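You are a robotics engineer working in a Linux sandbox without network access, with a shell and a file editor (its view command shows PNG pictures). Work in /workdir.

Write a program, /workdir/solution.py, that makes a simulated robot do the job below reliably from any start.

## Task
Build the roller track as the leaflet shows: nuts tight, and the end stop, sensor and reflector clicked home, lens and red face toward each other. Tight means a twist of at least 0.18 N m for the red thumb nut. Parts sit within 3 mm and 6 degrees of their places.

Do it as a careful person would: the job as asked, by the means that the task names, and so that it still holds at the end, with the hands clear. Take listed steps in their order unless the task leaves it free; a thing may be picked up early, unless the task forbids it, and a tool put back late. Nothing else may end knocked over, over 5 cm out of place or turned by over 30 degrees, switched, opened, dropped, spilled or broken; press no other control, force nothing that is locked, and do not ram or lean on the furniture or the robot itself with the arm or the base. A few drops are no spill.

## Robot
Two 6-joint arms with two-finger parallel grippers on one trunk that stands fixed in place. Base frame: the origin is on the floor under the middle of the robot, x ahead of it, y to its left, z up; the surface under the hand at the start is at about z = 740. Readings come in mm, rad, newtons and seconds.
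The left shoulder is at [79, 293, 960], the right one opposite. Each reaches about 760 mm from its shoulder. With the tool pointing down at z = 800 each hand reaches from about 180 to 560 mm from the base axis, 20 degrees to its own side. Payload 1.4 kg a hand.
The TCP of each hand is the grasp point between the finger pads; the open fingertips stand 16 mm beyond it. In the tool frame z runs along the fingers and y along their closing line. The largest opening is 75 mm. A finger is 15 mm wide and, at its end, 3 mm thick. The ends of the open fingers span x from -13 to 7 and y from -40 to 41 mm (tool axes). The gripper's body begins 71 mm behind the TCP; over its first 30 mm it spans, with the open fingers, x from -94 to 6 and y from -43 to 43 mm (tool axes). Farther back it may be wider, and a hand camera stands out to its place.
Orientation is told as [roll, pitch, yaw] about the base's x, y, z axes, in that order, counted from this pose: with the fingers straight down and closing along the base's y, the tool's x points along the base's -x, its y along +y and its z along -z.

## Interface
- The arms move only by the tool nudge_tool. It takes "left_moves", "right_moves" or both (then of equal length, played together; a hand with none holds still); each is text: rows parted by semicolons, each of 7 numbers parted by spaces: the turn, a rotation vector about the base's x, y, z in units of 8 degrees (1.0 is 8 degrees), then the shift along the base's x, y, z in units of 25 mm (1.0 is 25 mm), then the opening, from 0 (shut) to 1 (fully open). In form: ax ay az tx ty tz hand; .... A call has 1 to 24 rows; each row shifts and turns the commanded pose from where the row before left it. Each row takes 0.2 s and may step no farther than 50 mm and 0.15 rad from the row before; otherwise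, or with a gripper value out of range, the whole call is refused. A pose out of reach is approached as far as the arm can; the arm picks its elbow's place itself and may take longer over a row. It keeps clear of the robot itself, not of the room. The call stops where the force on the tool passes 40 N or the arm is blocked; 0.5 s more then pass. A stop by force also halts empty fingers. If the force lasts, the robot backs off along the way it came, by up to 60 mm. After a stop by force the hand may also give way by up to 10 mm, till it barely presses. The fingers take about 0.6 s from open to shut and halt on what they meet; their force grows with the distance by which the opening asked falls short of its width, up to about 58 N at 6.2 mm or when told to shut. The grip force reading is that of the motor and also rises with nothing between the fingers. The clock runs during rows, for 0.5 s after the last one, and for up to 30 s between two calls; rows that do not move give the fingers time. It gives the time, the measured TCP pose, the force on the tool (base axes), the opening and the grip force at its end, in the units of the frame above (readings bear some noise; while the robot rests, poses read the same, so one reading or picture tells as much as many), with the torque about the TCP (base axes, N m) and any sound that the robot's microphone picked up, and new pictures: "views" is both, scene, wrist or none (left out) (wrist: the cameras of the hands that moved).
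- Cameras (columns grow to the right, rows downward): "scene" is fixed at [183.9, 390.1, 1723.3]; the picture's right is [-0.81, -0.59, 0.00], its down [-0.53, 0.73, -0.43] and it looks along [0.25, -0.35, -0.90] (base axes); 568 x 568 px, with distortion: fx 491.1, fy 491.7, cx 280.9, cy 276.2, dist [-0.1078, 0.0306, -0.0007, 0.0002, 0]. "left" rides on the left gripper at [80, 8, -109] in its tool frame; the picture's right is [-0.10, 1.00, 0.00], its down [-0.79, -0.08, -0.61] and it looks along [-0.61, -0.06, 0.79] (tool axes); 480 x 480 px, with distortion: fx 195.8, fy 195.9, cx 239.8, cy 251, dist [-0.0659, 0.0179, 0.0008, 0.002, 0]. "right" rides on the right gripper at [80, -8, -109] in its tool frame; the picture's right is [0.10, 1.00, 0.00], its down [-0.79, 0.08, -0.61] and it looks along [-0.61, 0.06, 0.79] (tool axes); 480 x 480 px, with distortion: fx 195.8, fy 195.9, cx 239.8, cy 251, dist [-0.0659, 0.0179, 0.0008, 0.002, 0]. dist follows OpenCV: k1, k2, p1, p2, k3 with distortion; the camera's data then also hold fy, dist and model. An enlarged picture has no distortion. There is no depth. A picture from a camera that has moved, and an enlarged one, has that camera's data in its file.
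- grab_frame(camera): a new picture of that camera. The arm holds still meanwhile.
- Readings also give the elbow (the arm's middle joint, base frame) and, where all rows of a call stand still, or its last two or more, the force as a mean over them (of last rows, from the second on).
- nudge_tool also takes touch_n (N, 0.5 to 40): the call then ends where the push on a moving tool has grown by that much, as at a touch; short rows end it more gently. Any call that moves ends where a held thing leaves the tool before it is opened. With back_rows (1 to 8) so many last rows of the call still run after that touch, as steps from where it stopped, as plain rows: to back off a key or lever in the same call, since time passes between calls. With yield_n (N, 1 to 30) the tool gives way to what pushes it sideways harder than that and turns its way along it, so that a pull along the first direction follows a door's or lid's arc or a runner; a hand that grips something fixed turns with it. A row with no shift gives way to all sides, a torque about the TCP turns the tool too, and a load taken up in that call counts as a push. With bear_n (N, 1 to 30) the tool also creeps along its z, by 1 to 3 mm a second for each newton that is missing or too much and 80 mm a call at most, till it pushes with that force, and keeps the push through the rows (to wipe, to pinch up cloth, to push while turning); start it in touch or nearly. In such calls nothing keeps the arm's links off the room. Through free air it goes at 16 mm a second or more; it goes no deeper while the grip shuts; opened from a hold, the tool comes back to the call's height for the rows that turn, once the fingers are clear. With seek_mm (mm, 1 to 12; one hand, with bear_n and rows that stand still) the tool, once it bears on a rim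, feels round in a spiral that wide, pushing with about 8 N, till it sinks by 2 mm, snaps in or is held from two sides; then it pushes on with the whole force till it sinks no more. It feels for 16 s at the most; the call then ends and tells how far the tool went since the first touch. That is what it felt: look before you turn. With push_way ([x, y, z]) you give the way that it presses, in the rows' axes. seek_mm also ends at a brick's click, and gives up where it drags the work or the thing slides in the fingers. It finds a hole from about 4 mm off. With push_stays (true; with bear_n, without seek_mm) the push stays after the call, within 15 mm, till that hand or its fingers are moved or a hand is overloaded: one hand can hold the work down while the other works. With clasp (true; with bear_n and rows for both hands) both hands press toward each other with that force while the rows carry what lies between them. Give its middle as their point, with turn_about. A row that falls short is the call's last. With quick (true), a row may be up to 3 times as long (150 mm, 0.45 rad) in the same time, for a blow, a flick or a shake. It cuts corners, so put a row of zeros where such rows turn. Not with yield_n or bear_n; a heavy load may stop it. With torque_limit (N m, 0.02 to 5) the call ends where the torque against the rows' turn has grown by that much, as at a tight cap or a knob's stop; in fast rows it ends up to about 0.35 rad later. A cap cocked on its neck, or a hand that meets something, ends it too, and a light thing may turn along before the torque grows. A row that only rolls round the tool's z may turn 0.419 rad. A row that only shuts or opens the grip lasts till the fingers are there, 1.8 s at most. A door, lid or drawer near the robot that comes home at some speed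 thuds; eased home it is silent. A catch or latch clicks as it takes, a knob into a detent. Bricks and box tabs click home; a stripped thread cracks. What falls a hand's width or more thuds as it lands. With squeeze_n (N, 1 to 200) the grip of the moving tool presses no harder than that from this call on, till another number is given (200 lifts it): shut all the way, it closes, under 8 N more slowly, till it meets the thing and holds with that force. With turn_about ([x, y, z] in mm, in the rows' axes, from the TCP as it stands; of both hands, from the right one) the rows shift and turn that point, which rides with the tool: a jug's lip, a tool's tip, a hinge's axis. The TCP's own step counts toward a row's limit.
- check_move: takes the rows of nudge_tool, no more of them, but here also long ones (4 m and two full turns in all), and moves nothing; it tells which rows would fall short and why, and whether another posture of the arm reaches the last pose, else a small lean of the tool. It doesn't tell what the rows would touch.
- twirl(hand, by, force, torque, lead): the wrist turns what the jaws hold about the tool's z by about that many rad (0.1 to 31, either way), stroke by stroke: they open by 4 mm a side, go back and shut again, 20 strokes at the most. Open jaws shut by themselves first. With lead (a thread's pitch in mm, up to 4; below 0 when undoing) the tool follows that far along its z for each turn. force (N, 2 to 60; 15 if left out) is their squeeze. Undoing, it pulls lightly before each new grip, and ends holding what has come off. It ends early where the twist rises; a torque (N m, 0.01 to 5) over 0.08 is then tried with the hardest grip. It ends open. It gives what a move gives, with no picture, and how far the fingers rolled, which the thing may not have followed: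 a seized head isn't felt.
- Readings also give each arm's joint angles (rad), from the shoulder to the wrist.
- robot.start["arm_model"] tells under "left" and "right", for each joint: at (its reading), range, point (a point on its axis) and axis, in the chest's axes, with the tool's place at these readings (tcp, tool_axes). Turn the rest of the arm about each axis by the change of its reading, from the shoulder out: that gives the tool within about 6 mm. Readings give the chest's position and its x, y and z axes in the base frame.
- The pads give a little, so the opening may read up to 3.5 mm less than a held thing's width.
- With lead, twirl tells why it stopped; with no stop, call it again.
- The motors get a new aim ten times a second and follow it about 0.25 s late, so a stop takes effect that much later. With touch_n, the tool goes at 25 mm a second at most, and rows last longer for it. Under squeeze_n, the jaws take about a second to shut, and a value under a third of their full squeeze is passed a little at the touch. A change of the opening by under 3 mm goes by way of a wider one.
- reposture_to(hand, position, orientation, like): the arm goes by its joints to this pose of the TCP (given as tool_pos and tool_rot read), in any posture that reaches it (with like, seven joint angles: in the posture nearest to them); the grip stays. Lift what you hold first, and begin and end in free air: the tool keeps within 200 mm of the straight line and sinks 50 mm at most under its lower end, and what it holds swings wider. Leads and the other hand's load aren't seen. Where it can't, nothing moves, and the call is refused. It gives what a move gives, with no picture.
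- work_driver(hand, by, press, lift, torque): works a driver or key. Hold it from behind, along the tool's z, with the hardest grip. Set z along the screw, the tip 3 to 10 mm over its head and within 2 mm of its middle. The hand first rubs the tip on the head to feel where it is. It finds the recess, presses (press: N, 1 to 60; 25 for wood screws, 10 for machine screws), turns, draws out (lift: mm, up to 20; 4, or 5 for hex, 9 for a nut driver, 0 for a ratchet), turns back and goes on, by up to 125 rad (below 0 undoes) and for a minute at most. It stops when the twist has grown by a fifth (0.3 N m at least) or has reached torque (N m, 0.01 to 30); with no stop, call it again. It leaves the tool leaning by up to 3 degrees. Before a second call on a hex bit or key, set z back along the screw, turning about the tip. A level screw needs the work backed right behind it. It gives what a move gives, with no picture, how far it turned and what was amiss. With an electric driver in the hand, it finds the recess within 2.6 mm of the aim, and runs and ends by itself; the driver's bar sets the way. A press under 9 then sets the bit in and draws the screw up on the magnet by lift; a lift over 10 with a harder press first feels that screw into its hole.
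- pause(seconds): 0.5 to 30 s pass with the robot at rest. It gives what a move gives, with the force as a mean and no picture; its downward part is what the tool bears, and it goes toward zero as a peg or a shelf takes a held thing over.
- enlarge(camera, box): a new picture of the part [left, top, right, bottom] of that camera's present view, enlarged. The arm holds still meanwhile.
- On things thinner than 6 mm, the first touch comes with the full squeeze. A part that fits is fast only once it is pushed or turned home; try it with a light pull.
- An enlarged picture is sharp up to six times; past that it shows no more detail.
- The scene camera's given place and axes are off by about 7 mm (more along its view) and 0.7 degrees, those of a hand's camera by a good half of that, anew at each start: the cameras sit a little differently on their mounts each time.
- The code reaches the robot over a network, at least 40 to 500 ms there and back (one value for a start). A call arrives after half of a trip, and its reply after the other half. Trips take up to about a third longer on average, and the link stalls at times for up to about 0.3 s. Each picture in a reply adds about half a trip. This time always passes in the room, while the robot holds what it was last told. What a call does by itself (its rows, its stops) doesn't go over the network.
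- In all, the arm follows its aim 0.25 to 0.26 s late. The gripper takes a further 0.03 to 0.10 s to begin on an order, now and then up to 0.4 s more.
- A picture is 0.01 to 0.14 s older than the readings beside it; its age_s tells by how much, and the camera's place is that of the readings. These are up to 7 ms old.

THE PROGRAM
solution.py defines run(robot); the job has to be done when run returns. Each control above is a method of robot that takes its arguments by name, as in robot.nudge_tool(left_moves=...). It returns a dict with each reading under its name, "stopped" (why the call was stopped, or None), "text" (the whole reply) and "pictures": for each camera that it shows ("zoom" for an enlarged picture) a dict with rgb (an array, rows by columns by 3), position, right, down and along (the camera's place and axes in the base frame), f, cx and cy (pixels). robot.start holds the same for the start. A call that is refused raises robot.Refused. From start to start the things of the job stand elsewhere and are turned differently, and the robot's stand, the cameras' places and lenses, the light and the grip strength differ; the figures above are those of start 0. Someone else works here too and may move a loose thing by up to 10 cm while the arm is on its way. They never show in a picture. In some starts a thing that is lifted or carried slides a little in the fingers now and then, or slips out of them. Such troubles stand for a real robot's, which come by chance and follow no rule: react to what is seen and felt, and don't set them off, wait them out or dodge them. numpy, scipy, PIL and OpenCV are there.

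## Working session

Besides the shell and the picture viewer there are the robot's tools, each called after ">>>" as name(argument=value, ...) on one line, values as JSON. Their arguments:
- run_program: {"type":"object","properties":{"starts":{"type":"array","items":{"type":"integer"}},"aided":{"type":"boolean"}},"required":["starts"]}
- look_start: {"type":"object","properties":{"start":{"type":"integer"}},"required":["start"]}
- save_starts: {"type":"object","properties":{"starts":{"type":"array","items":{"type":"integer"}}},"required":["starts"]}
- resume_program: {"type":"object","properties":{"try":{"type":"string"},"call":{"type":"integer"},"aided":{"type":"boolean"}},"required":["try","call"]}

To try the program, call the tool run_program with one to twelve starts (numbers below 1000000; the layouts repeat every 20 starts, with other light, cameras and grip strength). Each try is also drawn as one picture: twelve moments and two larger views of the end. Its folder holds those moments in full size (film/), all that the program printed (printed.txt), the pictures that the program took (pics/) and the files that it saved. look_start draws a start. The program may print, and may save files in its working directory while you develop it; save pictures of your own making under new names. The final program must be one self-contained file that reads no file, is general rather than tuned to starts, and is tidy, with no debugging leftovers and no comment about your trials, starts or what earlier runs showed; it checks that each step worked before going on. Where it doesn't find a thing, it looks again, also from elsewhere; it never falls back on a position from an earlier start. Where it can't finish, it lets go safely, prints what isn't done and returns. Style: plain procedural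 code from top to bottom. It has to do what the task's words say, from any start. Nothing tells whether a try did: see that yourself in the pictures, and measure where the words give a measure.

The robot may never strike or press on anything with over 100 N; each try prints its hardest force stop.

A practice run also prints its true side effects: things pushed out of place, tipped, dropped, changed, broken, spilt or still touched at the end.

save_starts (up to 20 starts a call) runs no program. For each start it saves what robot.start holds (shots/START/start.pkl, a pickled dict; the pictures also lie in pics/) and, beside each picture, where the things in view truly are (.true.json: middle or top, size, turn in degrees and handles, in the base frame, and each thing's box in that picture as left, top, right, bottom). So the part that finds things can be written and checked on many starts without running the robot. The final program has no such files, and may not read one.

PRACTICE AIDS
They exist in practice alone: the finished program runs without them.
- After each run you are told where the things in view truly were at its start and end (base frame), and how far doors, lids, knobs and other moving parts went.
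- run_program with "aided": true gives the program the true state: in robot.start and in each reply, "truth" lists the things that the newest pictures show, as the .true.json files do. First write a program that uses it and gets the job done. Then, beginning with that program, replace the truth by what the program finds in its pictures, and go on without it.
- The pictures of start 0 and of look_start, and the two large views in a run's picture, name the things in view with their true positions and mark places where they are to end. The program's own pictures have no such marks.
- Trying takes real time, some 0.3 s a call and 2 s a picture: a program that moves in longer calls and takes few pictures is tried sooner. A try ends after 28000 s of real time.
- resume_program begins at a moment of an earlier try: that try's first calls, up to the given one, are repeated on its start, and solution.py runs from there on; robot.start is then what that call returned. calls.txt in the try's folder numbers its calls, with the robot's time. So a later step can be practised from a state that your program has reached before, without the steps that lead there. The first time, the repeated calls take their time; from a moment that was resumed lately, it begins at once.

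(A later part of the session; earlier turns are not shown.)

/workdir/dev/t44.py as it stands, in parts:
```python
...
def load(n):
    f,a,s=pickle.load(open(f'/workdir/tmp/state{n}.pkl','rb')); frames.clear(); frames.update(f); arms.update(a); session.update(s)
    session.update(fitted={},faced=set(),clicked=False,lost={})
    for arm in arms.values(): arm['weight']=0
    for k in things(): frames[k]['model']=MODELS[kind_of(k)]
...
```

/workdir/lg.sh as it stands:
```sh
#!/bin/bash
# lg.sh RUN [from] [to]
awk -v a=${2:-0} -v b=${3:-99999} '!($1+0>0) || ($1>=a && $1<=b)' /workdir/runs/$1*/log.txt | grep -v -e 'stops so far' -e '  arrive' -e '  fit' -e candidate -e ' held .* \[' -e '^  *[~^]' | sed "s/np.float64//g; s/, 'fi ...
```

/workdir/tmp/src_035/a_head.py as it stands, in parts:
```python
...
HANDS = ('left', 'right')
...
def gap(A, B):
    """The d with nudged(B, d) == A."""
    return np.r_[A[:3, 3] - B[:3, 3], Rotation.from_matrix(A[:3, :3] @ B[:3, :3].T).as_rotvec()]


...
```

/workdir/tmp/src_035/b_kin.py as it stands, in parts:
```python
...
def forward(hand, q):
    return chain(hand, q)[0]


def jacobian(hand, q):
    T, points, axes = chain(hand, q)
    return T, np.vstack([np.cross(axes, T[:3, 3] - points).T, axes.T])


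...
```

```bash
cd /workdir && cat > dev/t92.py <<'E'
import sys, pickle, numpy as np
exec(open('src/a_head.py').read()); exec(open('src/b_kin.py').read())
np.set_printoptions(precision=3, suppress=True, linewidth=220)
run, a, b = sys.argv[1], int(sys.argv[2]), int(sys.argv[3]); hand = sys.argv[4] if len(sys.argv) > 4 else 'right'
rec = pickle.load(open(f'runs/{run}/rec.pkl', 'rb')); arr = {r[0]: r for r in pickle.load(open(f'runs/{run}/arrive.pkl', 'rb')) if r[1] == hand}
K = np.array([80, 80, 80, 10, 10, 10.])
for n, k, kw, r in rec:
    if a <= n <= b and hand + '_tool_pos' in r and k not in ('grab_frame', 'enlarge'):
        q = np.delete(r[hand + '_joint angles'], 2)
        T, J = jacobian(hand, q); J[:3] /= 1000
        tau = J.T @ np.r_[r[hand + '_wrist_force'], r[hand + '_wrist_torque']]
        print(n, k[:6], 'q', q, 'tau', tau, 'implied cmd', q - tau / K, 'aim', arr[n][5] if n in arr else np.delete(kw['like'], 2) if 'like' in kw else '', 'q3rd', r[hand + '_joint angles'][2])
E
python dev/t92.py 035_start61 833 870; python dev/t92.py 034_start1 130 140;  python dev/t92.py 035_start67 586 600
```

```text
833 nudge_ q [ 0.508  0.956  1.007  0.819  1.541 -0.073] tau [ 0.05  -0.09  -0.565 -0.537 -0.044  0.009] implied cmd [ 0.507  0.957  1.014  0.873  1.545 -0.074] aim [ 0.508  0.953  1.008  0.819  1.539 -0.075] q3rd 0.0
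834 nudge_ q [ 0.51   0.956  1.007  0.819  1.541 -0.073] tau [-0.775 -0.074 -0.318 -0.318  0.227 -0.104] implied cmd [ 0.52   0.957  1.011  0.851  1.518 -0.063] aim  q3rd 0.0
835 nudge_ q [ 0.506  0.937  0.871  0.979  1.539 -0.075] tau [-0.106  1.106  0.934  0.431  0.059 -0.034] implied cmd [ 0.507  0.923  0.859  0.936  1.533 -0.072] aim [ 0.509  0.923  0.863  0.986  1.543 -0.073] q3rd 0.0
837 nudge_ q [ 0.506  0.937  0.869  0.979  1.539 -0.075] tau [-0.094  0.749  0.732  0.406  0.048  0.031] implied cmd [ 0.507  0.928  0.86   0.938  1.534 -0.078] aim  q3rd 0.0
838 nudge_ q [ 0.499  1.101  0.648  1.323  1.307 -1.983] tau [ 0.216  1.841  2.735  2.432 -0.066  0.363] implied cmd [ 0.496  1.078  0.614  1.08   1.314 -2.019] aim [ 0.494  1.124  0.617  1.391  1.304 -1.986] q3rd 0.0
839 repost q [ 0.497  1.115  0.618  1.312  1.307 -1.983] tau [ 0.453  2.095  3.06   2.737 -0.115  0.427] implied cmd [ 0.491  1.089  0.58   1.038  1.318 -2.026] aim [ 0.495  1.124  0.615  1.393  1.302 -1.985] q3rd 0.0
841 nudge_ q [ 0.504  1.182  0.503  1.248  1.307 -1.958] tau [ 0.715  2.207  2.845  2.494 -0.198  0.332] implied cmd [ 0.495  1.154  0.467  0.999  1.327 -1.991] aim [ 0.51   1.245  0.455  1.455  1.302 -1.97 ] q3rd 0.0
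842 repost q [ 0.504  1.218  0.534  1.208  1.312 -1.965] tau [ 0.019 -0.967 -2.076 -2.426  0.024 -0.414] implied cmd [ 0.504  1.23   0.56   1.451  1.31  -1.924] aim [ 0.51   1.245  0.455  1.455  1.302 -1.97 ] q3rd 0.0
843 nudge_ q [ 0.501  1.19   0.522  1.187  1.306 -1.981] tau [ 0.093  1.015  0.564  0.11  -0.006  0.024] implied cmd [ 0.5    1.177  0.515  1.176  1.307 -1.983] aim  q3rd 0.0
844 nudge_ q [ 0.501  1.21   0.487  1.213  1.306 -1.981] tau [ 0.164 -1.357 -2.327 -2.591 -0.013 -0.421] implied cmd [ 0.499  1.227  0.516  1.472  1.307 -1.939] aim [ 0.501  1.19   0.522  1.188  1.306 -1.982] q3rd 0.0
845 nudge_ q [ 0.499  1.103  0.539  1.272  1.306 -1.981] tau [ 0.371  0.735  0.236 -0.19  -0.118 -0.073] implied cmd [ 0.494  1.094  0.536  1.291  1.318 -1.974] aim [ 0.5    1.11   0.542  1.26   1.305 -1.981] q3rd 0.0
846 repost q [ 0.503  1.115  0.538  1.262  1.306 -1.981] tau [-0.459 -1.386 -2.14  -2.179  0.119 -0.382] implied cmd [ 0.509  1.132  0.565  1.48   1.294 -1.943] aim [ 0.5    1.11   0.542  1.26   1.305 -1.981] q3rd 0.0
847 nudge_ q [ 0.508  1.131  0.579  1.292  1.302 -1.932] tau [ 0.651  2.21   2.953  2.53  -0.185  0.276] implied cmd [ 0.5    1.103  0.542  1.039  1.321 -1.96 ] aim [ 0.511  1.164  0.534  1.434  1.305 -1.928] q3rd 0.0
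848 repost q [ 0.506  1.148  0.552  1.278  1.302 -1.932] tau [ 0.319  2.759  3.356  2.755 -0.065  0.359] implied cmd [ 0.502  1.114  0.51   1.002  1.309 -1.968] aim [ 0.511  1.164  0.534  1.434  1.305 -1.928] q3rd 0.0
850 nudge_ q [ 0.508  1.204  0.553  1.204  1.309 -1.932] tau [-0.09  -0.955 -2.291 -2.699  0.08  -0.467] implied cmd [ 0.509  1.216  0.582  1.474  1.301 -1.885] aim  q3rd 0.0
851 nudge_ q [ 0.506  1.178  0.55   1.194  1.309 -1.932] tau [-0.153  2.032  2.512  2.25   0.076  0.366] implied cmd [ 0.508  1.153  0.519  0.969  1.301 -1.969] aim [ 0.507  1.205  0.552  1.204  1.31  -1.932] q3rd 0.0
852 nudge_ q [ 0.506  1.121  0.483  1.253  1.311 -1.934] tau [ 0.041 -0.553 -1.226 -1.53  -0.018 -0.288] implied cmd [ 0.505  1.128  0.498  1.406  1.313 -1.905] aim [ 0.507  1.109  0.535  1.256  1.31  -1.932] q3rd 0.0
853 repost q [ 0.506  1.134  0.531  1.262  1.309 -1.934] tau [ 0.165 -1.427 -2.369 -2.508 -0.03  -0.442] implied cmd [ 0.504  1.152  0.561  1.513  1.312 -1.89 ] aim [ 0.507  1.109  0.535  1.256  1.31  -1.932] q3rd 0.0
854 nudge_ q [ 0.506  1.162  0.524  1.272  1.299 -1.883] tau [ 0.357  0.974  0.873  0.398 -0.102 -0.015] implied cmd [ 0.502  1.15   0.513  1.232  1.309 -1.882] aim [ 0.507  1.178  0.503  1.44   1.296 -1.88 ] q3rd 0.0
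855 repost q [ 0.506  1.159  0.529  1.269  1.299 -1.883] tau [ 0.373  1.721  1.976  1.494 -0.089  0.154] implied cmd [ 0.501  1.137  0.504  1.12   1.308 -1.898] aim [ 0.507  1.178  0.503  1.44   1.296 -1.88 ] q3rd 0.0
857 nudge_ q [ 0.503  1.182  0.531  1.227  1.302 -1.901] tau [ 1.777  5.589  8.292  8.253 -0.457  1.359] implied cmd [ 0.481  1.112  0.427  0.402  1.348 -2.037] aim [ 0.497  1.27   0.402  1.458  1.311 -1.893] q3rd 0.0
858 repost q [ 0.503  1.208  0.515  1.215  1.304 -1.901] tau [-0.342 -0.431 -1.234 -1.579  0.115 -0.233] implied cmd [ 0.507  1.213  0.53   1.373  1.293 -1.878] aim [ 0.497  1.27   0.402  1.458  1.311 -1.893] q3rd 0.0
859 nudge_ q [ 0.504  1.173  0.531  1.223  1.304 -1.885] tau [ 1.314  7.601  9.032  7.859 -0.368  1.308] implied cmd [ 0.488  1.078  0.418  0.437  1.341 -2.016] aim [ 0.503  1.208  0.487  1.409  1.314 -1.875] q3rd 0.0
860 repost q [ 0.504  1.203  0.524  1.208  1.306 -1.885] tau [ 0.173 -1.269 -2.311 -2.563 -0.019 -0.439] implied cmd [ 0.502  1.219  0.553  1.464  1.308 -1.841] aim [ 0.503  1.208  0.487  1.409  1.314 -1.875] q3rd 0.0
861 nudge_ q [ 0.504  1.178  0.534  1.236  1.306 -1.904] tau [-0.133 -0.625 -2.731 -3.671  0.002 -0.544] implied cmd [ 0.506  1.186  0.568  1.603  1.306 -1.85 ] aim [ 0.504  1.204  0.496  1.402  1.315 -1.885] q3rd 0.0
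862 repost q [ 0.506  1.168  0.518  1.26   1.307 -1.899] tau [ 0.687  0.526  1.83   2.262 -0.186  0.243] implied cmd [ 0.497  1.161  0.495  1.034  1.326 -1.923] aim [ 0.504  1.204  0.496  1.402  1.315 -1.885] q3rd 0.0
863 nudge_ q [ 0.506  1.21   0.494  1.248  1.309 -1.89 ] tau [ 0.107  1.04   0.686  0.081 -0.039 -0.121] implied cmd [ 0.505  1.197  0.485  1.24   1.313 -1.878] aim  q3rd 0.0
864 nudge_ q [ 0.506  1.21   0.494  1.248  1.309 -1.89 ] tau [-0.101  1.307  1.005  0.379  0.006 -0.033] implied cmd [ 0.507  1.194  0.481  1.21   1.308 -1.887] aim [ 0.504  1.204  0.496  1.402  1.315 -1.885] q3rd 0.0
865 nudge_ q [ 0.51   1.194  0.531  1.213  1.316 -1.89 ] tau [ 0.054 -1.059 -2.343 -2.728 -0.092 -0.468] implied cmd [ 0.509  1.207  0.56   1.486  1.325 -1.843] aim  q3rd 0.0
866 nudge_ q [ 0.506  1.213  0.517  1.23   1.314 -1.89 ] tau [ 0.025 -0.713 -2.053 -2.585  0.021 -0.403] implied cmd [ 0.506  1.222  0.543  1.489  1.312 -1.85 ] aim [ 0.51   1.195  0.527  1.214  1.316 -1.891] q3rd 0.0
867 nudge_ q [ 0.504  1.127  0.503  1.25   1.314 -1.892] tau [ 0.09   1.459  1.756  1.539 -0.026  0.225] implied cmd [ 0.503  1.109  0.481  1.096  1.317 -1.915] aim [ 0.507  1.14   0.505  1.291  1.314 -1.892] q3rd 0.0
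868 repost q [ 0.508  1.133  0.517  1.26   1.314 -1.892] tau [ 0.136  1.472  2.403  2.512 -0.079  0.43 ] implied cmd [ 0.506  1.115  0.487  1.009  1.322 -1.935] aim [ 0.507  1.14   0.505  1.291  1.314 -1.892] q3rd 0.0
869 nudge_ q [ 0.497  1.161  0.525  1.262  1.295 -1.798] tau [ 0.703  2.093  2.909  2.691 -0.142  0.348] implied cmd [ 0.488  1.135  0.489  0.993  1.309 -1.833] aim [ 0.496  1.167  0.526  1.386  1.291 -1.791] q3rd 0.0
870 repost q [ 0.499  1.166  0.515  1.267  1.295 -1.796] tau [ 0.458  0.231 -0.095 -0.476 -0.097 -0.174] implied cmd [ 0.493  1.163  0.516  1.315  1.305 -1.779] aim [ 0.496  1.167  0.526  1.386  1.291 -1.791] q3rd 0.0
130 nudge_ q [-0.033  1.148  0.906  0.983  1.73   1.422] tau [-0.068 -0.649 -0.302  0.035  0.03  -0.097] implied cmd [-0.032  1.156  0.91   0.98   1.727  1.432] aim [-0.027  1.159  0.92   0.969  1.737  1.425] q3rd 0.0
131 nudge_ q [-0.033  1.143  0.922  0.965  1.731  1.422] tau [-0.758 -1.118 -0.595 -0.055  0.128 -0.019] implied cmd [-0.024  1.157  0.929  0.97   1.718  1.424] aim  q3rd 0.0
132 nudge_ q [-0.033  1.112  0.897  1.03   1.73   1.422] tau [-0.011  1.396  1.085  0.452  0.004 -0.067] implied cmd [-0.033  1.095  0.883  0.985  1.73   1.429] aim [-0.032  1.091  0.877  1.043  1.73   1.422] q3rd 0.0
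134 nudge_ q [0.072 1.054 0.593 1.292 1.682 1.058] tau [ 0.195  1.966  2.502  2.089  0.007 -0.286] implied cmd [0.07  1.029 0.562 1.083 1.681 1.087] aim [0.076 1.069 0.571 1.363 1.675 1.05 ] q3rd 0.0
135 repost q [0.072 1.065 0.59  1.299 1.682 1.058] tau [-0.434 -0.839 -1.107 -1.064  0.13   0.169] implied cmd [0.077 1.075 0.604 1.405 1.669 1.041] aim [0.075 1.071 0.572 1.364 1.675 1.05 ] q3rd 0.0
136 nudge_ q [0.072 1.058 0.593 1.29  1.677 1.056] tau [-0.253  2.097  2.624  2.166  0.216 -0.381] implied cmd [0.075 1.032 0.56  1.073 1.655 1.094] aim  q3rd 0.0
137 pause q [0.072 1.058 0.593 1.29  1.677 1.056] tau [-0.184  2.252  2.585  1.977  0.157 -0.342] implied cmd [0.074 1.03  0.561 1.092 1.661 1.09 ] aim  q3rd 0.0
138 nudge_ q [0.072 1.016 0.504 1.234 1.679 1.058] tau [-0.152  3.142  3.881  3.391  0.152 -0.622] implied cmd [0.074 0.977 0.455 0.895 1.664 1.12 ] aim [0.072 1.027 0.495 1.395 1.677 1.056] q3rd 0.0
139 repost q [0.07  1.035 0.503 1.257 1.679 1.058] tau [-0.412  1.217  0.172 -0.843  0.221  0.068] implied cmd [0.075 1.02  0.501 1.341 1.657 1.051] aim [0.072 1.027 0.495 1.395 1.677 1.056] q3rd 0.0
140 nudge_ q [ 0.157  0.794  0.963  1.127  1.613 -1.297] tau [ 0.232 -0.343 -0.631 -0.51  -0.004 -0.093] implied cmd [ 0.154  0.798  0.971  1.178  1.613 -1.288] aim  q3rd 0.0
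586 nudge_ q [-0.257  1.286  0.508  1.054  1.656  1.384] tau [-0.465  1.507  1.253  0.811  0.168 -0.2  ] implied cmd [-0.251  1.267  0.492  0.973  1.639  1.404] aim [-0.255  1.293  0.466  1.059  1.66   1.39 ] q3rd 0.0
587 repost q [-0.258  1.312  0.536  1.093  1.656  1.389] tau [ 0.192  2.798  2.629  1.905  0.04  -0.356] implied cmd [-0.26   1.277  0.503  0.902  1.652  1.425] aim [-0.252  1.295  0.468  1.054  1.664  1.398] q3rd 0.0
589 nudge_ q [-0.258  1.288  0.579  0.873  1.649  1.4  ] tau [-0.075 -1.592 -2.359 -2.242  0.088  0.332] implied cmd [-0.257  1.308  0.608  1.097  1.64   1.367] aim [-0.258  1.285  0.593  0.904  1.645  1.404] q3rd 0.0
590 repost q [-0.26   1.285  0.597  0.902  1.649  1.398] tau [ 0.152  0.69   0.432  0.15   0.017 -0.036] implied cmd [-0.262  1.276  0.592  0.887  1.647  1.402] aim [-0.258  1.285  0.593  0.904  1.645  1.404] q3rd 0.0
592 nudge_ q [-0.258  1.285  0.595  0.897  1.655  1.4  ] tau [-0.157  1.467  1.907  1.68   0.01  -0.333] implied cmd [-0.256  1.267  0.571  0.729  1.654  1.433] aim [-0.258  1.285  0.593  0.887  1.662  1.404] q3rd 0.0
593 nudge_ q [-0.26   1.332  0.532  0.901  1.648  1.393] tau [ 0.094  1.513  2.584  2.692 -0.064 -0.432] implied cmd [-0.261  1.313  0.5    0.632  1.654  1.436] aim [-0.258  1.356  0.517  0.918  1.645  1.387] q3rd 0.0
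594 repost q [-0.258  1.339  0.518  0.915  1.648  1.395] tau [ 0.188 -0.122 -0.162 -0.154 -0.074 -0.   ] implied cmd [-0.26   1.341  0.52   0.93   1.655  1.395] aim [-0.258  1.356  0.517  0.919  1.645  1.387] q3rd 0.0
595 nudge_ q [-0.258  1.349  0.532  0.881  1.649  1.393] tau [-0.743 -3.777 -3.576 -2.581  0.132  0.473] implied cmd [-0.249  1.396  0.577  1.139  1.636  1.346] aim [-0.258  1.356  0.545  0.897  1.659  1.387] q3rd 0.0
596 nudge_ q [-0.258  1.335  0.518  0.923  1.649  1.393] tau [ 0.399  1.258  2.225  2.385 -0.205 -0.375] implied cmd [-0.263  1.319  0.49   0.685  1.669  1.431] aim [-0.258  1.356  0.509  0.929  1.66   1.387] q3rd 0.0
597 nudge_ q [-0.258  1.353  0.524  0.911  1.649  1.393] tau [-0.536 -4.051 -3.523 -2.304  0.049  0.473] implied cmd [-0.251  1.404  0.568  1.141  1.644  1.346] aim [-0.258  1.356  0.558  0.897  1.661  1.387] q3rd 0.0
598 nudge_ q [-0.258  1.342  0.536  0.899  1.649  1.393] tau [ 0.389  0.749  2.027  2.412 -0.235 -0.474] implied cmd [-0.263  1.333  0.511  0.658  1.672  1.44 ] aim  q3rd 0.0
599 nudge_ q [-0.258  1.325  0.541  0.997  1.648  1.393] tau [-0.574 -1.487 -2.713 -2.909  0.167  0.551] implied cmd [-0.251  1.344  0.575  1.288  1.631  1.338] aim  q3rd 0.0
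600 nudge_ q [-0.258  1.33   0.541  0.993  1.648  1.393] tau [ 0.048 -0.722 -2.062 -2.492  0.053  0.443] implied cmd [-0.259  1.339  0.567  1.242  1.643  1.349] aim [-0.259  1.322  0.545  0.994  1.648  1.393] q3rd 0.0
```

```bash
cd /workdir && cat > dev/t93.py <<'E'
import sys, pickle, glob, numpy as np
exec(open('src/a_head.py').read()); exec(open('src/b_kin.py').read())
np.set_printoptions(precision=3, suppress=True, linewidth=250)
out = []
for d in sorted(glob.glob('runs/03[1-9]*')):
    try:
        rec = {n: r for n, k, kw, r in pickle.load(open(d + '/rec.pkl', 'rb'))}; arr = pickle.load(open(d + '/arrive.pkl', 'rb'))
    except Exception: continue
    for hand in HANDS:
        rows = []
        for n, h, before, goal, true, aim, read, way, push in arr:
            if h == hand and not push and hand + '_tool_pos' in rec[n]:
                r = rec[n]; q = np.delete(r[hand + '_joint angles'], 2); T, J = jacobian(hand, q); J[:3] /= 1000
                tau = J.T @ np.r_[r[hand + '_wrist_force'], r[hand + '_wrist_torque']]
                rows.append((q[2], tau[3], q[3], *(true - read)))
        rows = np.array(rows)
        if len(rows) < 5: continue
        off = rows[-len(rows)//2:, 3:].mean(0)
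        s = ''
        for lo, hi in ((0.3, .45), (.45, .5), (.5, .55), (.55, .6), (.6, .65), (.65, .7), (.7, .8), (.8, .9)):
            m = (rows[:, 0] >= lo) & (rows[:, 0] < hi)
            s += ' %2d/%-3d' % ((np.abs(rows[m, 1]) > 1.5).sum(), m.sum()) if m.sum() else '    .  '
        if (rows[:, 0] < 0.65).sum() >= 2: out.append((off[3], f'{d[5:]:12s} {hand[0]} {off[1:4]} {s}'))
print('                                     <.45   .5    .55    .6    .65    .7    .8    .9')
for o, s in sorted(out): print(s)
E
python dev/t93.py
```

```text
                                     <.45   .5    .55    .6    .65    .7    .8    .9
031_start36  r [ 0.008 -0.012 -0.065]     .    2/6    2/11   0/13   4/7    3/6    4/16   1/7  
031_start22  r [ 0.     0.015 -0.057]     .      .      .    0/1    2/3    0/2    1/12   6/16 
035_start62  r [ 0.001  0.011 -0.055]     .      .    0/4    1/1    0/2    3/5      .    0/1  
035_start63  r [ 0.002  0.001 -0.035]   0/3      .    0/1    1/2    6/14   1/3    1/14   1/19 
031_start23  r [ 0.007  0.    -0.034]   0/10   2/18   2/17   9/27   3/11   2/10  16/32   6/15 
032_start57  l [ 0.002  0.017 -0.029]   0/3    0/10   1/5    0/3    0/1    1/2      .    0/2  
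034_start15  r [-0.002  0.002 -0.027]     .      .    0/1    0/1      .      .    0/2    0/2  
034_start17  l [ 0.003  0.017 -0.027]     .    0/1      .    0/1      .      .    1/2      .  
031_start31  l [ 0.004  0.01  -0.023]   0/3    0/8      .      .      .      .      .    0/1  
032_start55  r [ 0.004 -0.003 -0.021]     .      .      .    0/1    0/1    2/6    1/8    1/9  
035_start71  l [ 0.004  0.004 -0.017]     .    0/1    1/5    2/8      .      .      .      .  
032_start54  r [ 0.002  0.002 -0.009]     .      .      .    4/6      .    7/14   4/18   0/1  
031_start30  r [ 0.003  0.017 -0.007]     .    1/1      .    2/3    1/2    0/11   0/53   6/108
035_start68  l [-0.001 -0.    -0.004]     .      .    0/1    0/4    1/3    1/3    6/9    3/5  
031_start20  l [-0.001  0.008  0.001]     .    1/1    2/2    2/5    7/13   1/4    0/3    0/2  
034_start0   l [ 0.006 -0.001  0.002]     .      .    1/1    2/2    0/1    0/1    0/4      .  
032_start46  l [ 0.001 -0.004  0.003]     .      .      .    0/2    7/10   3/5    1/1    1/3  
035_start75  l [-0.004  0.019  0.003]     .      .      .    2/2    8/12   1/3      .    0/3  
035_start60  l [-0.004  0.005  0.005]     .      .    1/2   10/16   3/14   3/4    3/5    1/3  
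032_start55  l [-0.     0.011  0.009]     .      .      .    6/8    7/10   1/3      .    0/1  
032_start49  r [-0.001  0.007  0.009]     .      .    1/1      .    0/3    1/7    0/1    8/17 
031_start38  l [0.005 0.011 0.012]     .      .    1/2    0/1    0/2    1/2    0/4      .  
035_start70  r [ 0.003 -0.001  0.013]     .    0/5    0/3    0/2    2/4    0/3    1/9    2/14 
035_start62  l [0.007 0.007 0.014]   0/1    2/7    5/6    1/5    7/14   4/5    1/7    0/3  
032_start53  l [0.006 0.006 0.019]     .      .    1/2      .    0/1    0/1    0/3    0/12 
035_start78  l [0.006 0.006 0.02 ]     .      .      .      .    0/7    0/2      .      .  
032_start45  r [ 0.    -0.008  0.025]   1/9      .      .    0/1      .    0/1    4/10  13/26 
032_start46  r [ 0.005 -0.003  0.028]     .      .    0/1    0/4    0/2      .    0/4    0/2  
034_start13  r [-0.003  0.019  0.031]     .      .      .    1/1    1/1      .      .      .  
032_start57  r [0.012 0.    0.032]   6/9    2/2      .      .      .      .    0/8    4/13 
034_start8   r [0.002 0.011 0.033]     .      .    0/1      .    0/1      .      .    0/2  
032_start53  r [0.008 0.005 0.039]     .      .      .    0/2    0/1    0/1      .    0/2  
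034_start12  l [ 0.008 -0.004  0.04 ]     .      .      .    1/1    0/1    1/1    1/1    0/1  
032_start48  r [0.002 0.007 0.041]     .    1/1    0/2    1/1      .      .    0/1    0/4  
035_start61  l [-0.002  0.006  0.042]     .      .      .    1/1    0/2    1/1    1/3    0/5  
035_start78  r [ 0.006 -0.002  0.042]     .      .    1/1    3/4    4/8    1/5      .    6/17 
035_start68  r [-0.005  0.008  0.048]     .      .      .    0/1    0/1    1/2    0/7    5/23 
034_start0   r [-0.005  0.016  0.057]     .      .    1/1    1/1      .    1/2    1/9      .  
031_start20  r [0.001 0.016 0.058]     .      .      .    1/4    8/17   1/4    0/5      .  
035_start60  r [0.001 0.012 0.061]     .      .      .    1/1    0/1    3/8    3/8    0/10 
034_start1   r [-0.005  0.02   0.076]     .      .    1/1    1/1      .      .      .    0/6  
031_start21  r [0.002 0.02  0.078]     .    3/4    6/9    0/2    2/2    1/1    5/12   4/27 
035_start67  r [0.007 0.002 0.084]     .    7/9   21/25  18/25   1/7    5/8    9/35  16/87 
035_start61  r [0.    0.013 0.084]     .    2/3    8/11   1/1    1/1      .    1/1    2/12 
```

```bash
cd /workdir && cat > dev/t94.py <<'E'
import sys, pickle, glob, numpy as np
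exec(open('src/a_head.py').read()); exec(open('src/b_kin.py').read())
np.set_printoptions(precision=3, suppress=True, linewidth=250)
rows = []
for d in sorted(glob.glob('runs/03[1-9]*')):
    try: arr = pickle.load(open(d + '/arrive.pkl', 'rb'))
    except Exception: continue
    for hand in HANDS:
        a = [x for x in arr if x[1] == hand and not x[8]]
        if len(a) < 5: continue
        off = np.mean([x[4] - x[6] for x in a[len(a) // 2:]], axis=0)
        for n, h, before, goal, true, aim, read, way, push in a:
            rows.append((off[3], aim[2], aim[3], np.linalg.norm(gap(forward(hand, true), forward(hand, goal))[:3])))
R = np.array(rows)
bins = ((0.3, .45), (.45, .5), (.5, .55), (.55, .6), (.6, .65), (.65, .7), (.7, .8), (.8, .9), (.9, 1.1), (1.1, 3))
print('offset      ', '  '.join('%12s' % (b,) for b in bins))
for a, b in ((-1, -.02), (-.02, .02), (.02, .05), (.05, .07), (.07, 1)):
    s = ''
    for lo, hi in bins:
        m = (R[:, 0] >= a) & (R[:, 0] < b) & (R[:, 1] >= lo) & (R[:, 1] < hi)
        s += ' %4.1f/%4.1f %-4d' % (np.median(R[m, 3]), np.percentile(R[m, 3], 85), m.sum()) if m.sum() else '       .       '
    print('%5.2f %5.2f' % (a, b), s)
E
python dev/t94.py; grep -n "STUD_X\b.*=\|SOCKET_Y.*=\|SLOT_X.*=" src/c_models.py; sed -n 1,60p dev/t44.py
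```

```text
offset        (0.3, 0.45)   (0.45, 0.5)   (0.5, 0.55)   (0.55, 0.6)   (0.6, 0.65)   (0.65, 0.7)    (0.7, 0.8)    (0.8, 0.9)    (0.9, 1.1)      (1.1, 3)
-1.00 -0.02   5.6/ 8.0 15    3.4/ 7.3 40    3.5/ 9.8 42    3.1/ 6.1 53    2.9/ 7.1 44    2.9/ 5.2 56    2.3/ 5.1 93    2.1/ 4.9 121   2.2/ 4.3 668   1.9/ 3.7 1952
-0.02  0.02   3.9/ 5.8 2     3.3/ 5.8 21    2.6/ 5.8 26    2.6/ 5.7 67    2.1/ 4.4 119   2.6/ 5.4 97    1.9/ 3.8 152   2.0/ 4.8 216   2.1/ 4.4 1301  2.0/ 3.8 3739
 0.02  0.05   5.1/ 7.0 19    2.5/ 7.0 5     3.2/ 5.8 8     4.4/ 7.6 15    3.8/ 7.3 19    3.1/ 7.3 19    3.5/ 5.1 71    2.3/ 4.6 144   2.3/ 4.4 634   1.9/ 3.6 2968
 0.05  0.07        .        15.7/15.7 1     1.8/ 1.8 2     5.3/ 8.9 10    8.4/15.6 6     3.1/ 6.3 19    2.6/ 5.4 26    2.0/ 4.4 44    2.2/ 5.0 120   2.0/ 3.7 726 
 0.07  1.00  29.9/40.8 6    21.8/39.2 25    9.0/28.6 33    7.7/18.4 27    5.1/10.2 10    5.2/ 8.0 10    2.0/ 4.3 62    2.1/ 4.6 130   2.5/ 4.7 120   1.9/ 3.8 572 
71:STUD_X, STUD_Y = 125.0, 62.0
74:SOCKET_X, SOCKET_Y, SLOT_X = 64.0, 94.0, 156.0
# offline dry run of the whole plan on the surveyed layouts
exec(open('/workdir/dev/rp.py').read())
def load(n):
    f,a,s=pickle.load(open(f'/workdir/tmp/state{n}.pkl','rb')); frames.clear(); frames.update(f); arms.update(a); session.update(s)
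    session.update(fitted={},faced=set(),clicked=False,lost={})
    for arm in arms.values(): arm['weight']=0
    for k in things(): frames[k]['model']=MODELS[kind_of(k)]
def setpose(name,T): frames[name].update(parent='table',pose=inverse(where('table'))@T)
MSG=[]
def desc(hand,grip,T,how='held'):
    G=T@grip[how]; return f"{hand[0]}{grip['pitch']}{'t' if grip['width']==25.8 else ''}/{strain(hand,G):.1f}"
def make_out(name): pass
def teleport(hand,T):
    a=arms[hand]; a['read']=joints_for(hand,T)-a['offsets']; a['play']=np.zeros(6); a['wobble']=np.zeros(6)
def take_up(hand,name,grip):
    MSG.append(f"{name}:"+desc(hand,grip,where(name),'taken')+('' if np.allclose(grip['taken'],grip['held']) else 'LEAN%.0f'%np.degrees(np.linalg.norm(gap(grip['taken'],grip['held'])[3:]))))
    teleport(hand,raised(hand,where(name)@grip['taken'],25)); frames[name].update(parent=hand,pose=inverse(grip['held'])); arms[hand].update(holds=name,grip=grip)
def set_down(hand,pose):
    name=arms[hand]['holds']; arms[hand]['holds']=None
    MSG.append('park(%.0f,%.0f,%.0f%s)%s;'%(*pose[:2,3],pose[2,3]-where('table')[2,3],'' if pose[2,2]>.99 else ' tilt%.0f'%np.degrees(np.arccos(pose[2,2])),desc(hand,arms[hand]['grip'],pose)))
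    if 0.7<pose[2,2]<0.999: pose=shift(*pose[:2,3],where('table')[2,3]+9*(kind_of(name) in ROLLERS))@rot_z(yaw_of(pose))
    elif 0.05<abs(pose[2,2])<0.999:
        tilt=rot_x(90*np.sign(pose[2,1])); pose=shift(*pose[:2,3],where('table')[2,3]-lowest_of(name,tilt))@rot_z(yaw_of(pose))@tilt
    setpose(name,pose)
def drag(hand,name,tool,way,length):
    stick=arms[hand]['holds']
    MSG.append('%s:%s%d@%.0f/%.1f;'%(name,'rake' if stick else 'drag',length,np.degrees(np.arccos(-tool[2,2])),strain(hand,tool))); setpose(name,shift(*(length-6*bool(stick))*way)@where(name))
    teleport(hand,raised(hand,shift(*length*way)@tool,40))
def draw_plate(goal): setpose('plate',goal)
def dry_fit(name,places):
    kind=kind_of(name)
    try:
        endings = holds(name, [where('plate') @ place for place in places], final_grips(name), 'held', ENTRIES[kind][1] + 10, 30)
        hand=fetch(name,endings); grip=arms[hand]['grip']; arms[hand]['holds']=None
        place=min(places,key=lambda p:strain(hand,where('plate')@p@grip['held'])); MSG.append('-> '+desc(hand,grip,where('plate')@place))
        if not holdable(name,where('plate')@place,grip,'held'): MSG.append('!!!COLLIDES')
    except Trouble as e:
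        MSG.append('!!!'+str(e)); place=places[0]
        for a in arms.values(): a['holds']=None
    frames[name].update(parent='plate',pose=place); session['fitted'][name]=place
    return place
if __name__=='__main__':
  for n in map(int,sys.argv[1:]):
    load(n); t=time.time(); MSG.clear()
    try: bring_plate()
    except Trouble as e: MSG.append('!!!'+str(e)); setpose('plate',plate_goal())
    print('L',n,'plate',where('plate')[:2,3].round(),*[m for m in MSG if '!' in m or 'drag' in m],len(MSG)); worst=0
    for kind,places in leaflet():
        MSG.clear()
        if kind=='strip' and not any(kind_of(x)=='strip' for x in session['fitted']):
            try: gather_nuts()
            except Trouble as e: MSG.append('!!!'+str(e))
            if MSG: print('    GATHER',' '.join(MSG), [round(reach_to(where(x)[:3,3])) for x in things('nut')]); MSG.clear()
        name=next_part(kind,places[0]); dry_fit(name,places)
        if kind=='nut' and max(len(turning_range(h,name)) for h in HANDS)<80: MSG.append('!range%d'%(2.5*max(len(turning_range(h,name)) for h in HANDS)))
        m=' '.join(MSG)
        if len(MSG)>5 or '!' in m or re.search(r'/(2.[3-9]|3\.)',m) or len(sys.argv)==2: print('    ',m)
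    print('     %.0f s'%(time.time()-t),flush=True)
```

```bash
cd /workdir && W=170 ./lg.sh 035_start67 582 1003 | grep -v -E " (miss|landed|width|held|touch) |reposture" | head -70
```

```text
 582  926.5 FITTED orange 1 True [[-0.32, -1.22, 0.03], [-0.4, -1.22, 0.14]]
 582  926.5 CHECKPOINT orange 1 fitted resume at 581
 582  926.5 take right strip 1 {pitch: 10, width: 16, opening: 25, loose: 28} [628.62, -475.47, 738.93] 1.41
 599  966.9 TROUBLE the arm did not get there: stopped in row 7 (right hand): the force on the tool passed its limit at 40 N (the readings are from after the stop); the c
 602  970.7 park strip 1 [430.0, -560.0, 738.96] 105.00000000000001 [0.0, 0.0, 1.0]
 610  986.8 drag right strip 2 [674.14, -482.46, 738.84] [-1.0, 0.03, 0.0] 40 35.0 1.2
 620 1006.4 dragged strip 2 36.845692848827376 [668.18, -483.74, 738.94] 88.95570599998275
 620 1006.4 drag right strip 2 [668.18, -483.74, 738.94] [-1.0, 0.02, 0.0] 20 35.0 0.89
 633 1027.7 dragged strip 2 11.9418526773748 [673.22, -484.27, 739.0] 89.0739709404898
 633 1027.7 drag right strip 2 [673.22, -484.27, 739.0] [-1.0, 0.02, 0.0] 20 35.0 1.3
 636 1036.7 TROUBLE the arm did not get there: stopped in row 7 (right hand): the force on the tool passed its limit at 40 N (the readings are from after the stop); the c
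 638 1039.8 TROUBLE the arm did not get there: stopped in row 7 (right hand): the force on the tool passed its limit at 40 N (the readings are from after the stop); the c
 641 1043.6 drag right strip 2 [681.45, -484.36, 739.02] [-1.0, 0.02, 0.0] 40 29.00000000000001 1.4
 653 1076.6 FOUND strip 2 False [674.98, -483.87, 739.14] [-0.0, 0.0, 1.0]
 665 1095.8 dragged strip 2 29.512500685270105 [642.13, -484.31, 739.15] 87.51506521587329
 665 1095.8 drag right strip 2 [642.13, -484.31, 739.15] [-1.0, 0.04, 0.0] 20 19.999999999999993 1.27
 676 1123.8 FOUND strip 2 False [642.06, -484.08, 739.14] [-0.0, 0.0, 1.0]
 694 1148.5 dragged strip 2 9.43744464348974 [641.09, -484.71, 739.05] 87.27896817033928
 694 1148.5 drag right strip 2 [641.09, -484.71, 739.05] [-1.0, 0.05, 0.0] 20 19.999999999999993 1.19
 705 1175.4 FOUND strip 2 False [641.8, -484.54, 739.05] [-0.0, 0.0, 1.0]
 721 1198.2 dragged strip 2 10.5243217174822 [638.55, -484.75, 738.96] 87.29952764810106
 721 1198.2 drag right strip 2 [638.55, -484.75, 738.96] [-1.0, 0.05, 0.0] 20 25.999999999999996 1.17
 725 1213.3 TROUBLE the arm did not get there: stopped in row 4 (right hand): the force on the tool passed its limit at 40 N (the readings are from after the stop); the c
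 728 1217.0 drag right strip 2 [644.92, -483.3, 739.02] [-1.0, 0.04, 0.0] 20 19.999999999999993 1.55
 732 1231.9 TROUBLE the arm did not get there: stopped in row 6 (right hand): the force on the tool passed its limit at 40 N (the readings are from after the stop); the c
 735 1235.6 drag right strip 2 [649.79, -482.57, 738.99] [-1.0, 0.05, 0.0] 20 22.999999999999993 0.82
 745 1260.8 FOUND strip 2 False [644.11, -483.82, 738.93] [-0.0, -0.0, 1.0]
 756 1278.4 dragged strip 2 11.389121695967937 [626.05, -482.97, 738.89] 87.09501021236532
 756 1278.4 take right strip 2 {pitch: 10, width: 16, opening: 25, loose: 28} [626.05, -482.97, 738.89] 1.27
 772 1310.7 park strip 2 [570.0, -200.0, 739.08] -90.00000000000001 [0.0, 0.0, 1.0]
 781 1328.0 take right strip 2 {pitch: 20, width: 16, opening: 28, loose: 28} [569.46, -196.47, 739.08] 0.37
 792 1349.9 park strip 2 [570.0, -200.0, 738.9] -90.00000000000001 [0.0, 0.0, 1.0]
 800 1358.8 take right strip 2 {pitch: 20, width: 16, opening: 28, loose: 28} [569.63, -198.73, 738.9] 0.38
 810 1379.0 park strip 2 [570.0, -200.0, 738.78] -90.00000000000001 [0.0, 0.0, 1.0]
 818 1387.5 take right strip 2 {pitch: 20, width: 16, opening: 28, loose: 28} [572.08, -199.19, 738.78] 0.44
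 828 1409.0 park strip 2 [570.0, -200.0, 738.66] -90.00000000000001 [0.0, 0.0, 1.0]
 836 1417.7 take right strip 2 {pitch: 20, width: 16, opening: 28, loose: 28} [568.22, -198.35, 738.66] 0.33
 845 1437.2 park strip 2 [570.0, -200.0, 738.57] -90.00000000000001 [0.0, 0.0, 1.0]
 853 1445.6 take right strip 2 {pitch: 20, width: 16, opening: 28, loose: 28} [570.42, -198.11, 738.57] 0.39
 864 1467.5 park strip 2 [570.0, -200.0, 738.49] -90.00000000000001 [0.0, 0.0, 1.0]
 872 1476.2 take right strip 2 {pitch: 20, width: 16, opening: 28, loose: 28} [572.25, -199.23, 738.49] 0.46
 880 1493.6 park strip 2 [570.0, -200.0, 738.41] -90.00000000000001 [0.0, 0.0, 1.0]
 888 1502.3 take right strip 2 {pitch: 20, width: 16, opening: 28, loose: 28} [570.54, -198.59, 738.41] 0.4
 900 1524.8 park strip 2 [570.0, -200.0, 738.33] -90.00000000000001 [0.0, 0.0, 1.0]
 908 1533.5 take right strip 2 {pitch: 20, width: 16, opening: 28, loose: 28} [569.58, -198.96, 738.32] 0.38
 916 1552.6 park strip 2 [570.0, -200.0, 738.25] -90.00000000000001 [0.0, 0.0, 1.0]
 924 1561.1 take right strip 2 {pitch: 20, width: 16, opening: 28, loose: 28} [570.08, -198.14, 738.25] 0.39
 932 1579.9 park strip 2 [570.0, -200.0, 738.17] -90.00000000000001 [0.0, 0.0, 1.0]
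 940 1588.7 take right strip 2 {pitch: 20, width: 16, opening: 28, loose: 28} [568.77, -198.0, 738.17] 0.34
 949 1608.3 park strip 2 [570.0, -200.0, 738.09] -90.00000000000001 [0.0, 0.0, 1.0]
 957 1617.0 take right strip 2 {pitch: 20, width: 16, opening: 28, loose: 28} [572.65, -200.19, 738.09] 0.45
 965 1635.7 park strip 2 [570.0, -200.0, 738.02] -90.00000000000001 [0.0, 0.0, 1.0]
 973 1644.2 take right strip 2 {pitch: 20, width: 16, opening: 28, loose: 28} [571.37, -198.8, 738.02] 0.43
 981 1662.0 park strip 2 [570.0, -200.0, 737.94] -90.00000000000001 [0.0, 0.0, 1.0]
 989 1670.6 take right strip 2 {pitch: 10, width: 16, opening: 28, loose: 28} [568.72, -198.47, 737.94] 0.39
1000 1684.2 lookout left [354.17, -14.71, 923.19] [-264.98, 152.99, 123.62]
```

```bash
cd /workdir && W=200 ./lg.sh 035_start70 1000 | grep -v -E " (miss|landed|held|touch|turned|line|pressed|home|lookout) |reposture" | tail -40; echo; W=200 ./lg.sh 035_start71 1000 | grep -v -E " (miss|landed|held|touch|turned|line|pressed|home|lookout) |reposture" | tail -40
```

```text
1261 2020.1 guess reflector 0.6897931669484704 20 [454.74, -143.57, 17.45] [0.14, 0.99, -0.06] 0.5286956521739131 [449.44, -144.14, 32.03] [0.11, 0.98, -0.15]
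1261 2020.1 guess reflector 0.6897931669484704 20 [447.18, -141.6, 18.08] [-0.18, -0.98, 0.03] 0.3632989690721649 [445.49, -147.32, 27.63] [-0.16, -0.98, -0.1]
1261 2020.1 guess reflector 0.6897931669484704 20 [449.53, -146.36, 17.79] [-0.98, -0.19, -0.05] 0.5097435897435898 [447.0, -149.6, 28.54] [-0.97, -0.23, -0.11]
1261 2020.1 guess reflector 0.6897931669484704 20 [452.01, -140.31, 17.53] [0.98, 0.17, -0.1] 0.3360583941605839 [446.19, -148.39, 26.52] [0.97, 0.2, -0.1]
1261 2020.1 guess reflector 0.6897931669484704 20 [437.71, -166.36, 75.85] [0.34, 0.23, -0.91] 0.39705882352941174 [443.27, -155.45, 76.54] [0.18, 0.44, -0.88]
1261 2020.1 guess reflector 0.6897931669484704 20 [440.91, -168.96, 78.6] [-0.26, -0.18, -0.95] 0.3905882352941176 [441.62, -166.36, 95.83] [-0.19, -0.08, -0.98]
1261 2020.1 guess reflector 0.6897931669484704 20 [465.38, -173.16, 2.64] [0.36, -0.13, 0.92] 0.2559796317307326 [461.58, -177.66, 2.79] [0.25, 0.14, 0.96]
1261 2020.1 guess reflector 0.6662067607830604 32 [454.95, -143.73, 17.67] [0.14, 0.99, -0.07] 0.504070796460177 [452.75, -139.18, 23.96] [0.08, 1.0, 0.04]
1261 2020.1 guess reflector 0.6662067607830604 32 [446.73, -141.67, 18.65] [-0.18, -0.98, 0.01] 0.32769230769230767 [445.82, -140.62, 25.75] [-0.01, -1.0, -0.0]
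1261 2020.1 guess reflector 0.6662067607830604 32 [449.87, -146.1, 17.57] [-0.97, -0.22, -0.05] 0.5013953488372094 [448.06, -148.37, 25.98] [-0.92, -0.36, -0.14]
1261 2020.1 guess reflector 0.6662067607830604 32 [452.61, -140.39, 17.5] [0.98, 0.18, -0.11] 0.08735632183908043 [451.31, -143.88, 19.38] [0.94, 0.21, -0.25]
1261 2020.1 guess reflector 0.6662067607830604 32 [435.56, -163.96, 74.43] [0.37, 0.27, -0.89] 0.28169014084507044 [437.09, -162.48, 73.7] [0.41, 0.3, -0.86]
1261 2020.1 guess reflector 0.6662067607830604 32 [439.81, -168.96, 78.42] [-0.29, -0.17, -0.94] 0.22191631217311833 [435.43, -169.34, 78.95] [-0.41, -0.17, -0.9]
1261 2020.1 guess reflector 0.6662067607830604 32 [482.04, -231.97, 5.56] [-0.95, 0.06, 0.31] 0.40534825059475593 [478.52, -228.54, 10.05] [-0.97, 0.0, 0.25]
1261 2020.1 FOUND reflector True [450.39, -148.14, 773.32] [0.1, 0.98, -0.16]
1261 2020.1 TROUBLE the fingers missed the reflector 
1261 2020.1 take right reflector {pitch: 58, width: 10.7, opening: 22.7, loose: 22.7} [450.39, -148.14, 773.32] 0.21
1270 2048.0 width reflector 10.9
1272 2049.9 park reflector [550.0, -200.0, 740.7] 119.99999999999999 [0.0, 0.0, 1.0]
1284 2069.8 facing reflector [0.34, 0.29, 0.13, 0.13, 0.08, 0.08, 0.67, 0.29, 0.28, 0.25, 0.41, 0.35]
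1284 2069.8 take right reflector {pitch: 20, width: 10.7, opening: 24.7, loose: 24.7} [544.05, -205.4, 740.71] 0.04
1293 2084.1 width reflector 10.9
1295 2086.1 park reflector [550.0, -200.0, 740.85] -135.0 [0.0, 0.0, 1.0]
1304 2100.9 take right reflector {pitch: 30, width: 22.8, opening: 36.8, loose: 36.8} [550.34, -200.03, 740.86] 0.09
1313 2122.9 guess reflector 0.5799384284899989 8 [547.33, -203.74, 80.22] [0.06, 0.01, -1.0] 0.8444444444444444 [552.01, -203.64, 79.76] [-0.01, -0.01, -1.0]
1313 2122.9 guess reflector 0.5799384284899989 8 [553.13, -200.57, 0.21] [-0.04, 0.0, 1.0] 0.5561077416161828 [548.42, -199.46, -0.95] [-0.0, -0.03, 1.0]
1313 2122.9 guess reflector 0.5799384284899989 8 [597.34, -244.36, 5.93] [0.03, 0.99, 0.11] 0.3232350809013897 [602.13, -247.45, 2.87] [0.02, 0.99, 0.14]
1313 2122.9 guess reflector 0.5799384284899989 8 [598.66, -243.59, 5.48] [-0.02, -0.99, 0.13] 0.34532374100719426 [603.42, -248.71, 10.19] [0.01, -1.0, 0.01]
1313 2122.9 guess reflector 0.5799384284899989 8 [510.07, -176.74, 42.3] [-0.1, -0.91, -0.4] 0.020000000000000004 [510.73, -177.83, 45.8] [-0.14, -0.93, -0.34]
1313 2122.9 guess reflector 0.5799384284899989 8 [517.59, -176.88, 49.7] [0.06, 0.86, -0.51] 0.06999999999999999 [527.09, -176.75, 55.46] [0.3, 0.91, -0.29]
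1313 2122.9 guess reflector 0.5799384284899989 8 [597.16, -244.43, 5.46] [-0.99, -0.05, 0.16] 0.1944886789806503 [596.9, -249.42, 2.54] [-0.99, 0.04, 0.13]
1313 2122.9 FOUND reflector True [552.31, -203.46, 821.2] [-0.02, -0.01, -1.0]
1313 2122.9 TROUBLE the reflector had moved 
1313 2122.9 TROUBLE there is no way to fetch the reflector 
1313 2122.9 TROUBLE there is no way to fetch the reflector 
1313 2122.9 TROUBLE there is no way to fetch the reflector 
1313 2122.9 TROUBLE there is no way to fetch the reflector 
1313 2122.9 TROUBLE there is no way to fetch the reflector 
1313 2122.9 TROUBLE there is no way to fetch the reflector 
1314 2132.4 END

1187 1893.2 rubbed sensor [[-4.06, 0.88, 13.37]] 6
1199 1907.2 rubbed sensor [[-0.07, -0.28, 13.43]] 4
1204 1916.6 rubbed sensor [[-0.87, 0.73, 13.55]] 6
1215 1929.9 rubbed sensor [[1.38, -1.72, 13.3]] 4
1220 1939.4 rubbed sensor [[-1.78, 1.42, 13.45]] 6
1235 1956.1 rubbed sensor [[1.12, -1.58, 12.58]] 4
1240 1965.4 rubbed sensor [[-2.15, 1.6, 12.98]] 6
1244 1969.8 TROUBLE the sensor does not go in 
1279 2013.4 rubbed sensor [[1.02, 0.12, 11.75]] 4
1284 2022.6 rubbed sensor [[2.97, -0.24, 11.05]] 6
1296 2035.1 CALL nudge_tool {right_moves: 5} -> None | right hand out of reach, approached as far as the arm can: row 3 (row 3: the arm would meet the other arm; short by 4.0 mm and 0.035 rad) [right 
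1296 2035.1 TROUBLE the arm did not get there: out of reach, approached as far as the arm can: row 3 
1299 2039.0 park sensor [370.0, -180.0, 739.57] -90.00000000000001 [0.0, 0.0, 1.0]
1315 2076.5 guess sensor 0.7617690488261774 20 [362.33, -165.55, 10.26] [1.0, -0.06, 0.03] 0.671838061465721 [357.17, -167.45, 4.57] [0.98, -0.14, 0.13]
1315 2076.5 guess sensor 0.7617690488261774 20 [358.67, -166.08, 9.86] [-0.99, 0.08, 0.07] 0.5695054881803714 [356.88, -166.36, 5.54] [-0.99, 0.0, 0.11]
1315 2076.5 guess sensor 0.7617690488261774 20 [358.95, -166.1, 6.11] [-0.03, -1.0, 0.08] 0.5740400326797386 [357.16, -166.45, 4.96] [-0.12, -0.99, 0.12]
1315 2076.5 guess sensor 0.7617690488261774 20 [360.49, -164.77, 9.45] [-0.02, 1.0, 0.01] 0.5864197530864198 [356.93, -166.04, 6.14] [-0.11, 0.99, 0.12]
1315 2076.5 guess sensor 0.7617690488261774 20 [414.83, -164.62, 77.75] [0.02, -0.02, -1.0] 0.35590476927912834 [413.11, -165.93, 75.85] [0.09, -0.08, -0.99]
1315 2076.5 guess sensor 0.7617690488261774 20 [421.5, -166.65, 0.36] [-0.06, -0.05, 1.0] 0.17261655468516998 [417.38, -166.79, 2.16] [0.0, -0.24, 0.97]
1315 2076.5 guess sensor 0.6628028117313349 80 [359.0, -165.83, 8.99] [-0.03, -1.0, 0.02] 0.5456112852664576 [357.17, -166.55, 5.08] [-0.16, -0.98, 0.12]
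1315 2076.5 guess sensor 0.6628028117313349 80 [457.22, -154.37, 9.12] [-0.99, -0.09, 0.09] 0.1977119099788284 [461.94, -146.8, 14.82] [-0.92, -0.02, 0.38]
1315 2076.5 guess sensor 0.6628028117313349 80 [462.88, -194.1, 10.57] [-0.02, 1.0, 0.01] -0.11600790513833992 [456.48, -191.86, 14.39] [0.02, 1.0, -0.02]
1315 2076.5 guess sensor 0.6628028117313349 80 [384.75, -106.56, 15.54] [-0.15, 0.16, 0.98] 0.3552114122758826 [385.07, -106.53, 15.4] [-0.13, 0.16, 0.98]
1315 2076.5 guess sensor 0.6628028117313349 80 [382.0, -107.22, 33.46] [1.0, 0.01, -0.08] -0.0632457719607332 [382.0, -107.22, 33.46] [1.0, 0.01, -0.08]
1315 2076.5 guess sensor 0.6628028117313349 80 [363.8, -111.11, 112.45] [0.06, 0.26, -0.96] 0.26482758620689656 [362.34, -111.1, 115.78] [0.09, 0.3, -0.95]
1315 2076.5 guess sensor 0.6628028117313349 80 [388.7, -95.3, 14.31] [-0.02, -0.27, 0.96] 0.26215425860425695 [389.4, -99.07, 14.42] [0.25, -0.24, 0.94]
1315 2076.5 guess sensor 0.3422297034931333 80 [467.64, -133.66, 18.18] [-1.0, -0.07, -0.04] 0.45707221404176523 [475.0, -130.51, 17.45] [-0.99, -0.06, -0.08]
1315 2076.5 guess sensor 0.3422297034931333 80 [460.69, -200.06, 5.59] [0.99, -0.03, 0.15] 0.16060855263157892 [469.33, -204.41, 0.84] [0.99, 0.04, 0.13]
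1315 2076.5 guess sensor 0.3422297034931333 80 [462.19, -124.91, 19.62] [-0.06, 1.0, -0.03] 0.15353535353535358 [469.33, -120.81, 21.18] [0.03, 0.99, -0.14]
1315 2076.5 guess sensor 0.3422297034931333 80 [420.16, -164.66, 0.42] [-0.02, -0.05, 1.0] 0.11940941061075482 [416.65, -165.69, 1.35] [0.04, -0.23, 0.97]
1315 2076.5 guess sensor 0.3422297034931333 80 [405.49, -198.18, 62.88] [-0.01, -0.97, -0.25] 0.04380952380952381 [404.51, -202.84, 65.35] [0.01, -0.99, -0.14]
1315 2076.5 guess sensor 0.3422297034931333 80 [434.73, -122.01, 58.48] [-0.04, -0.98, 0.22] 0.012779503105590062 [431.63, -118.73, 55.88] [-0.03, -0.97, 0.24]
1315 2076.5 guess sensor 0.3422297034931333 80 [450.48, -267.67, 15.12] [0.13, 0.38, 0.91] 0.03746031746031746 [451.76, -268.86, 13.03] [0.14, 0.51, 0.85]
1315 2076.5 FOUND sensor True [357.01, -167.5, 743.75] [0.98, -0.16, 0.15]
1315 2076.5 TROUBLE there is no way to fetch the sensor 
1315 2076.5 TROUBLE there is no way to fetch the sensor 
1315 2076.5 TROUBLE there is no way to fetch the sensor 
1315 2076.5 TROUBLE there is no way to fetch the sensor 
1315 2076.5 TROUBLE there is no way to fetch the sensor 
1316 2095.9 END
```

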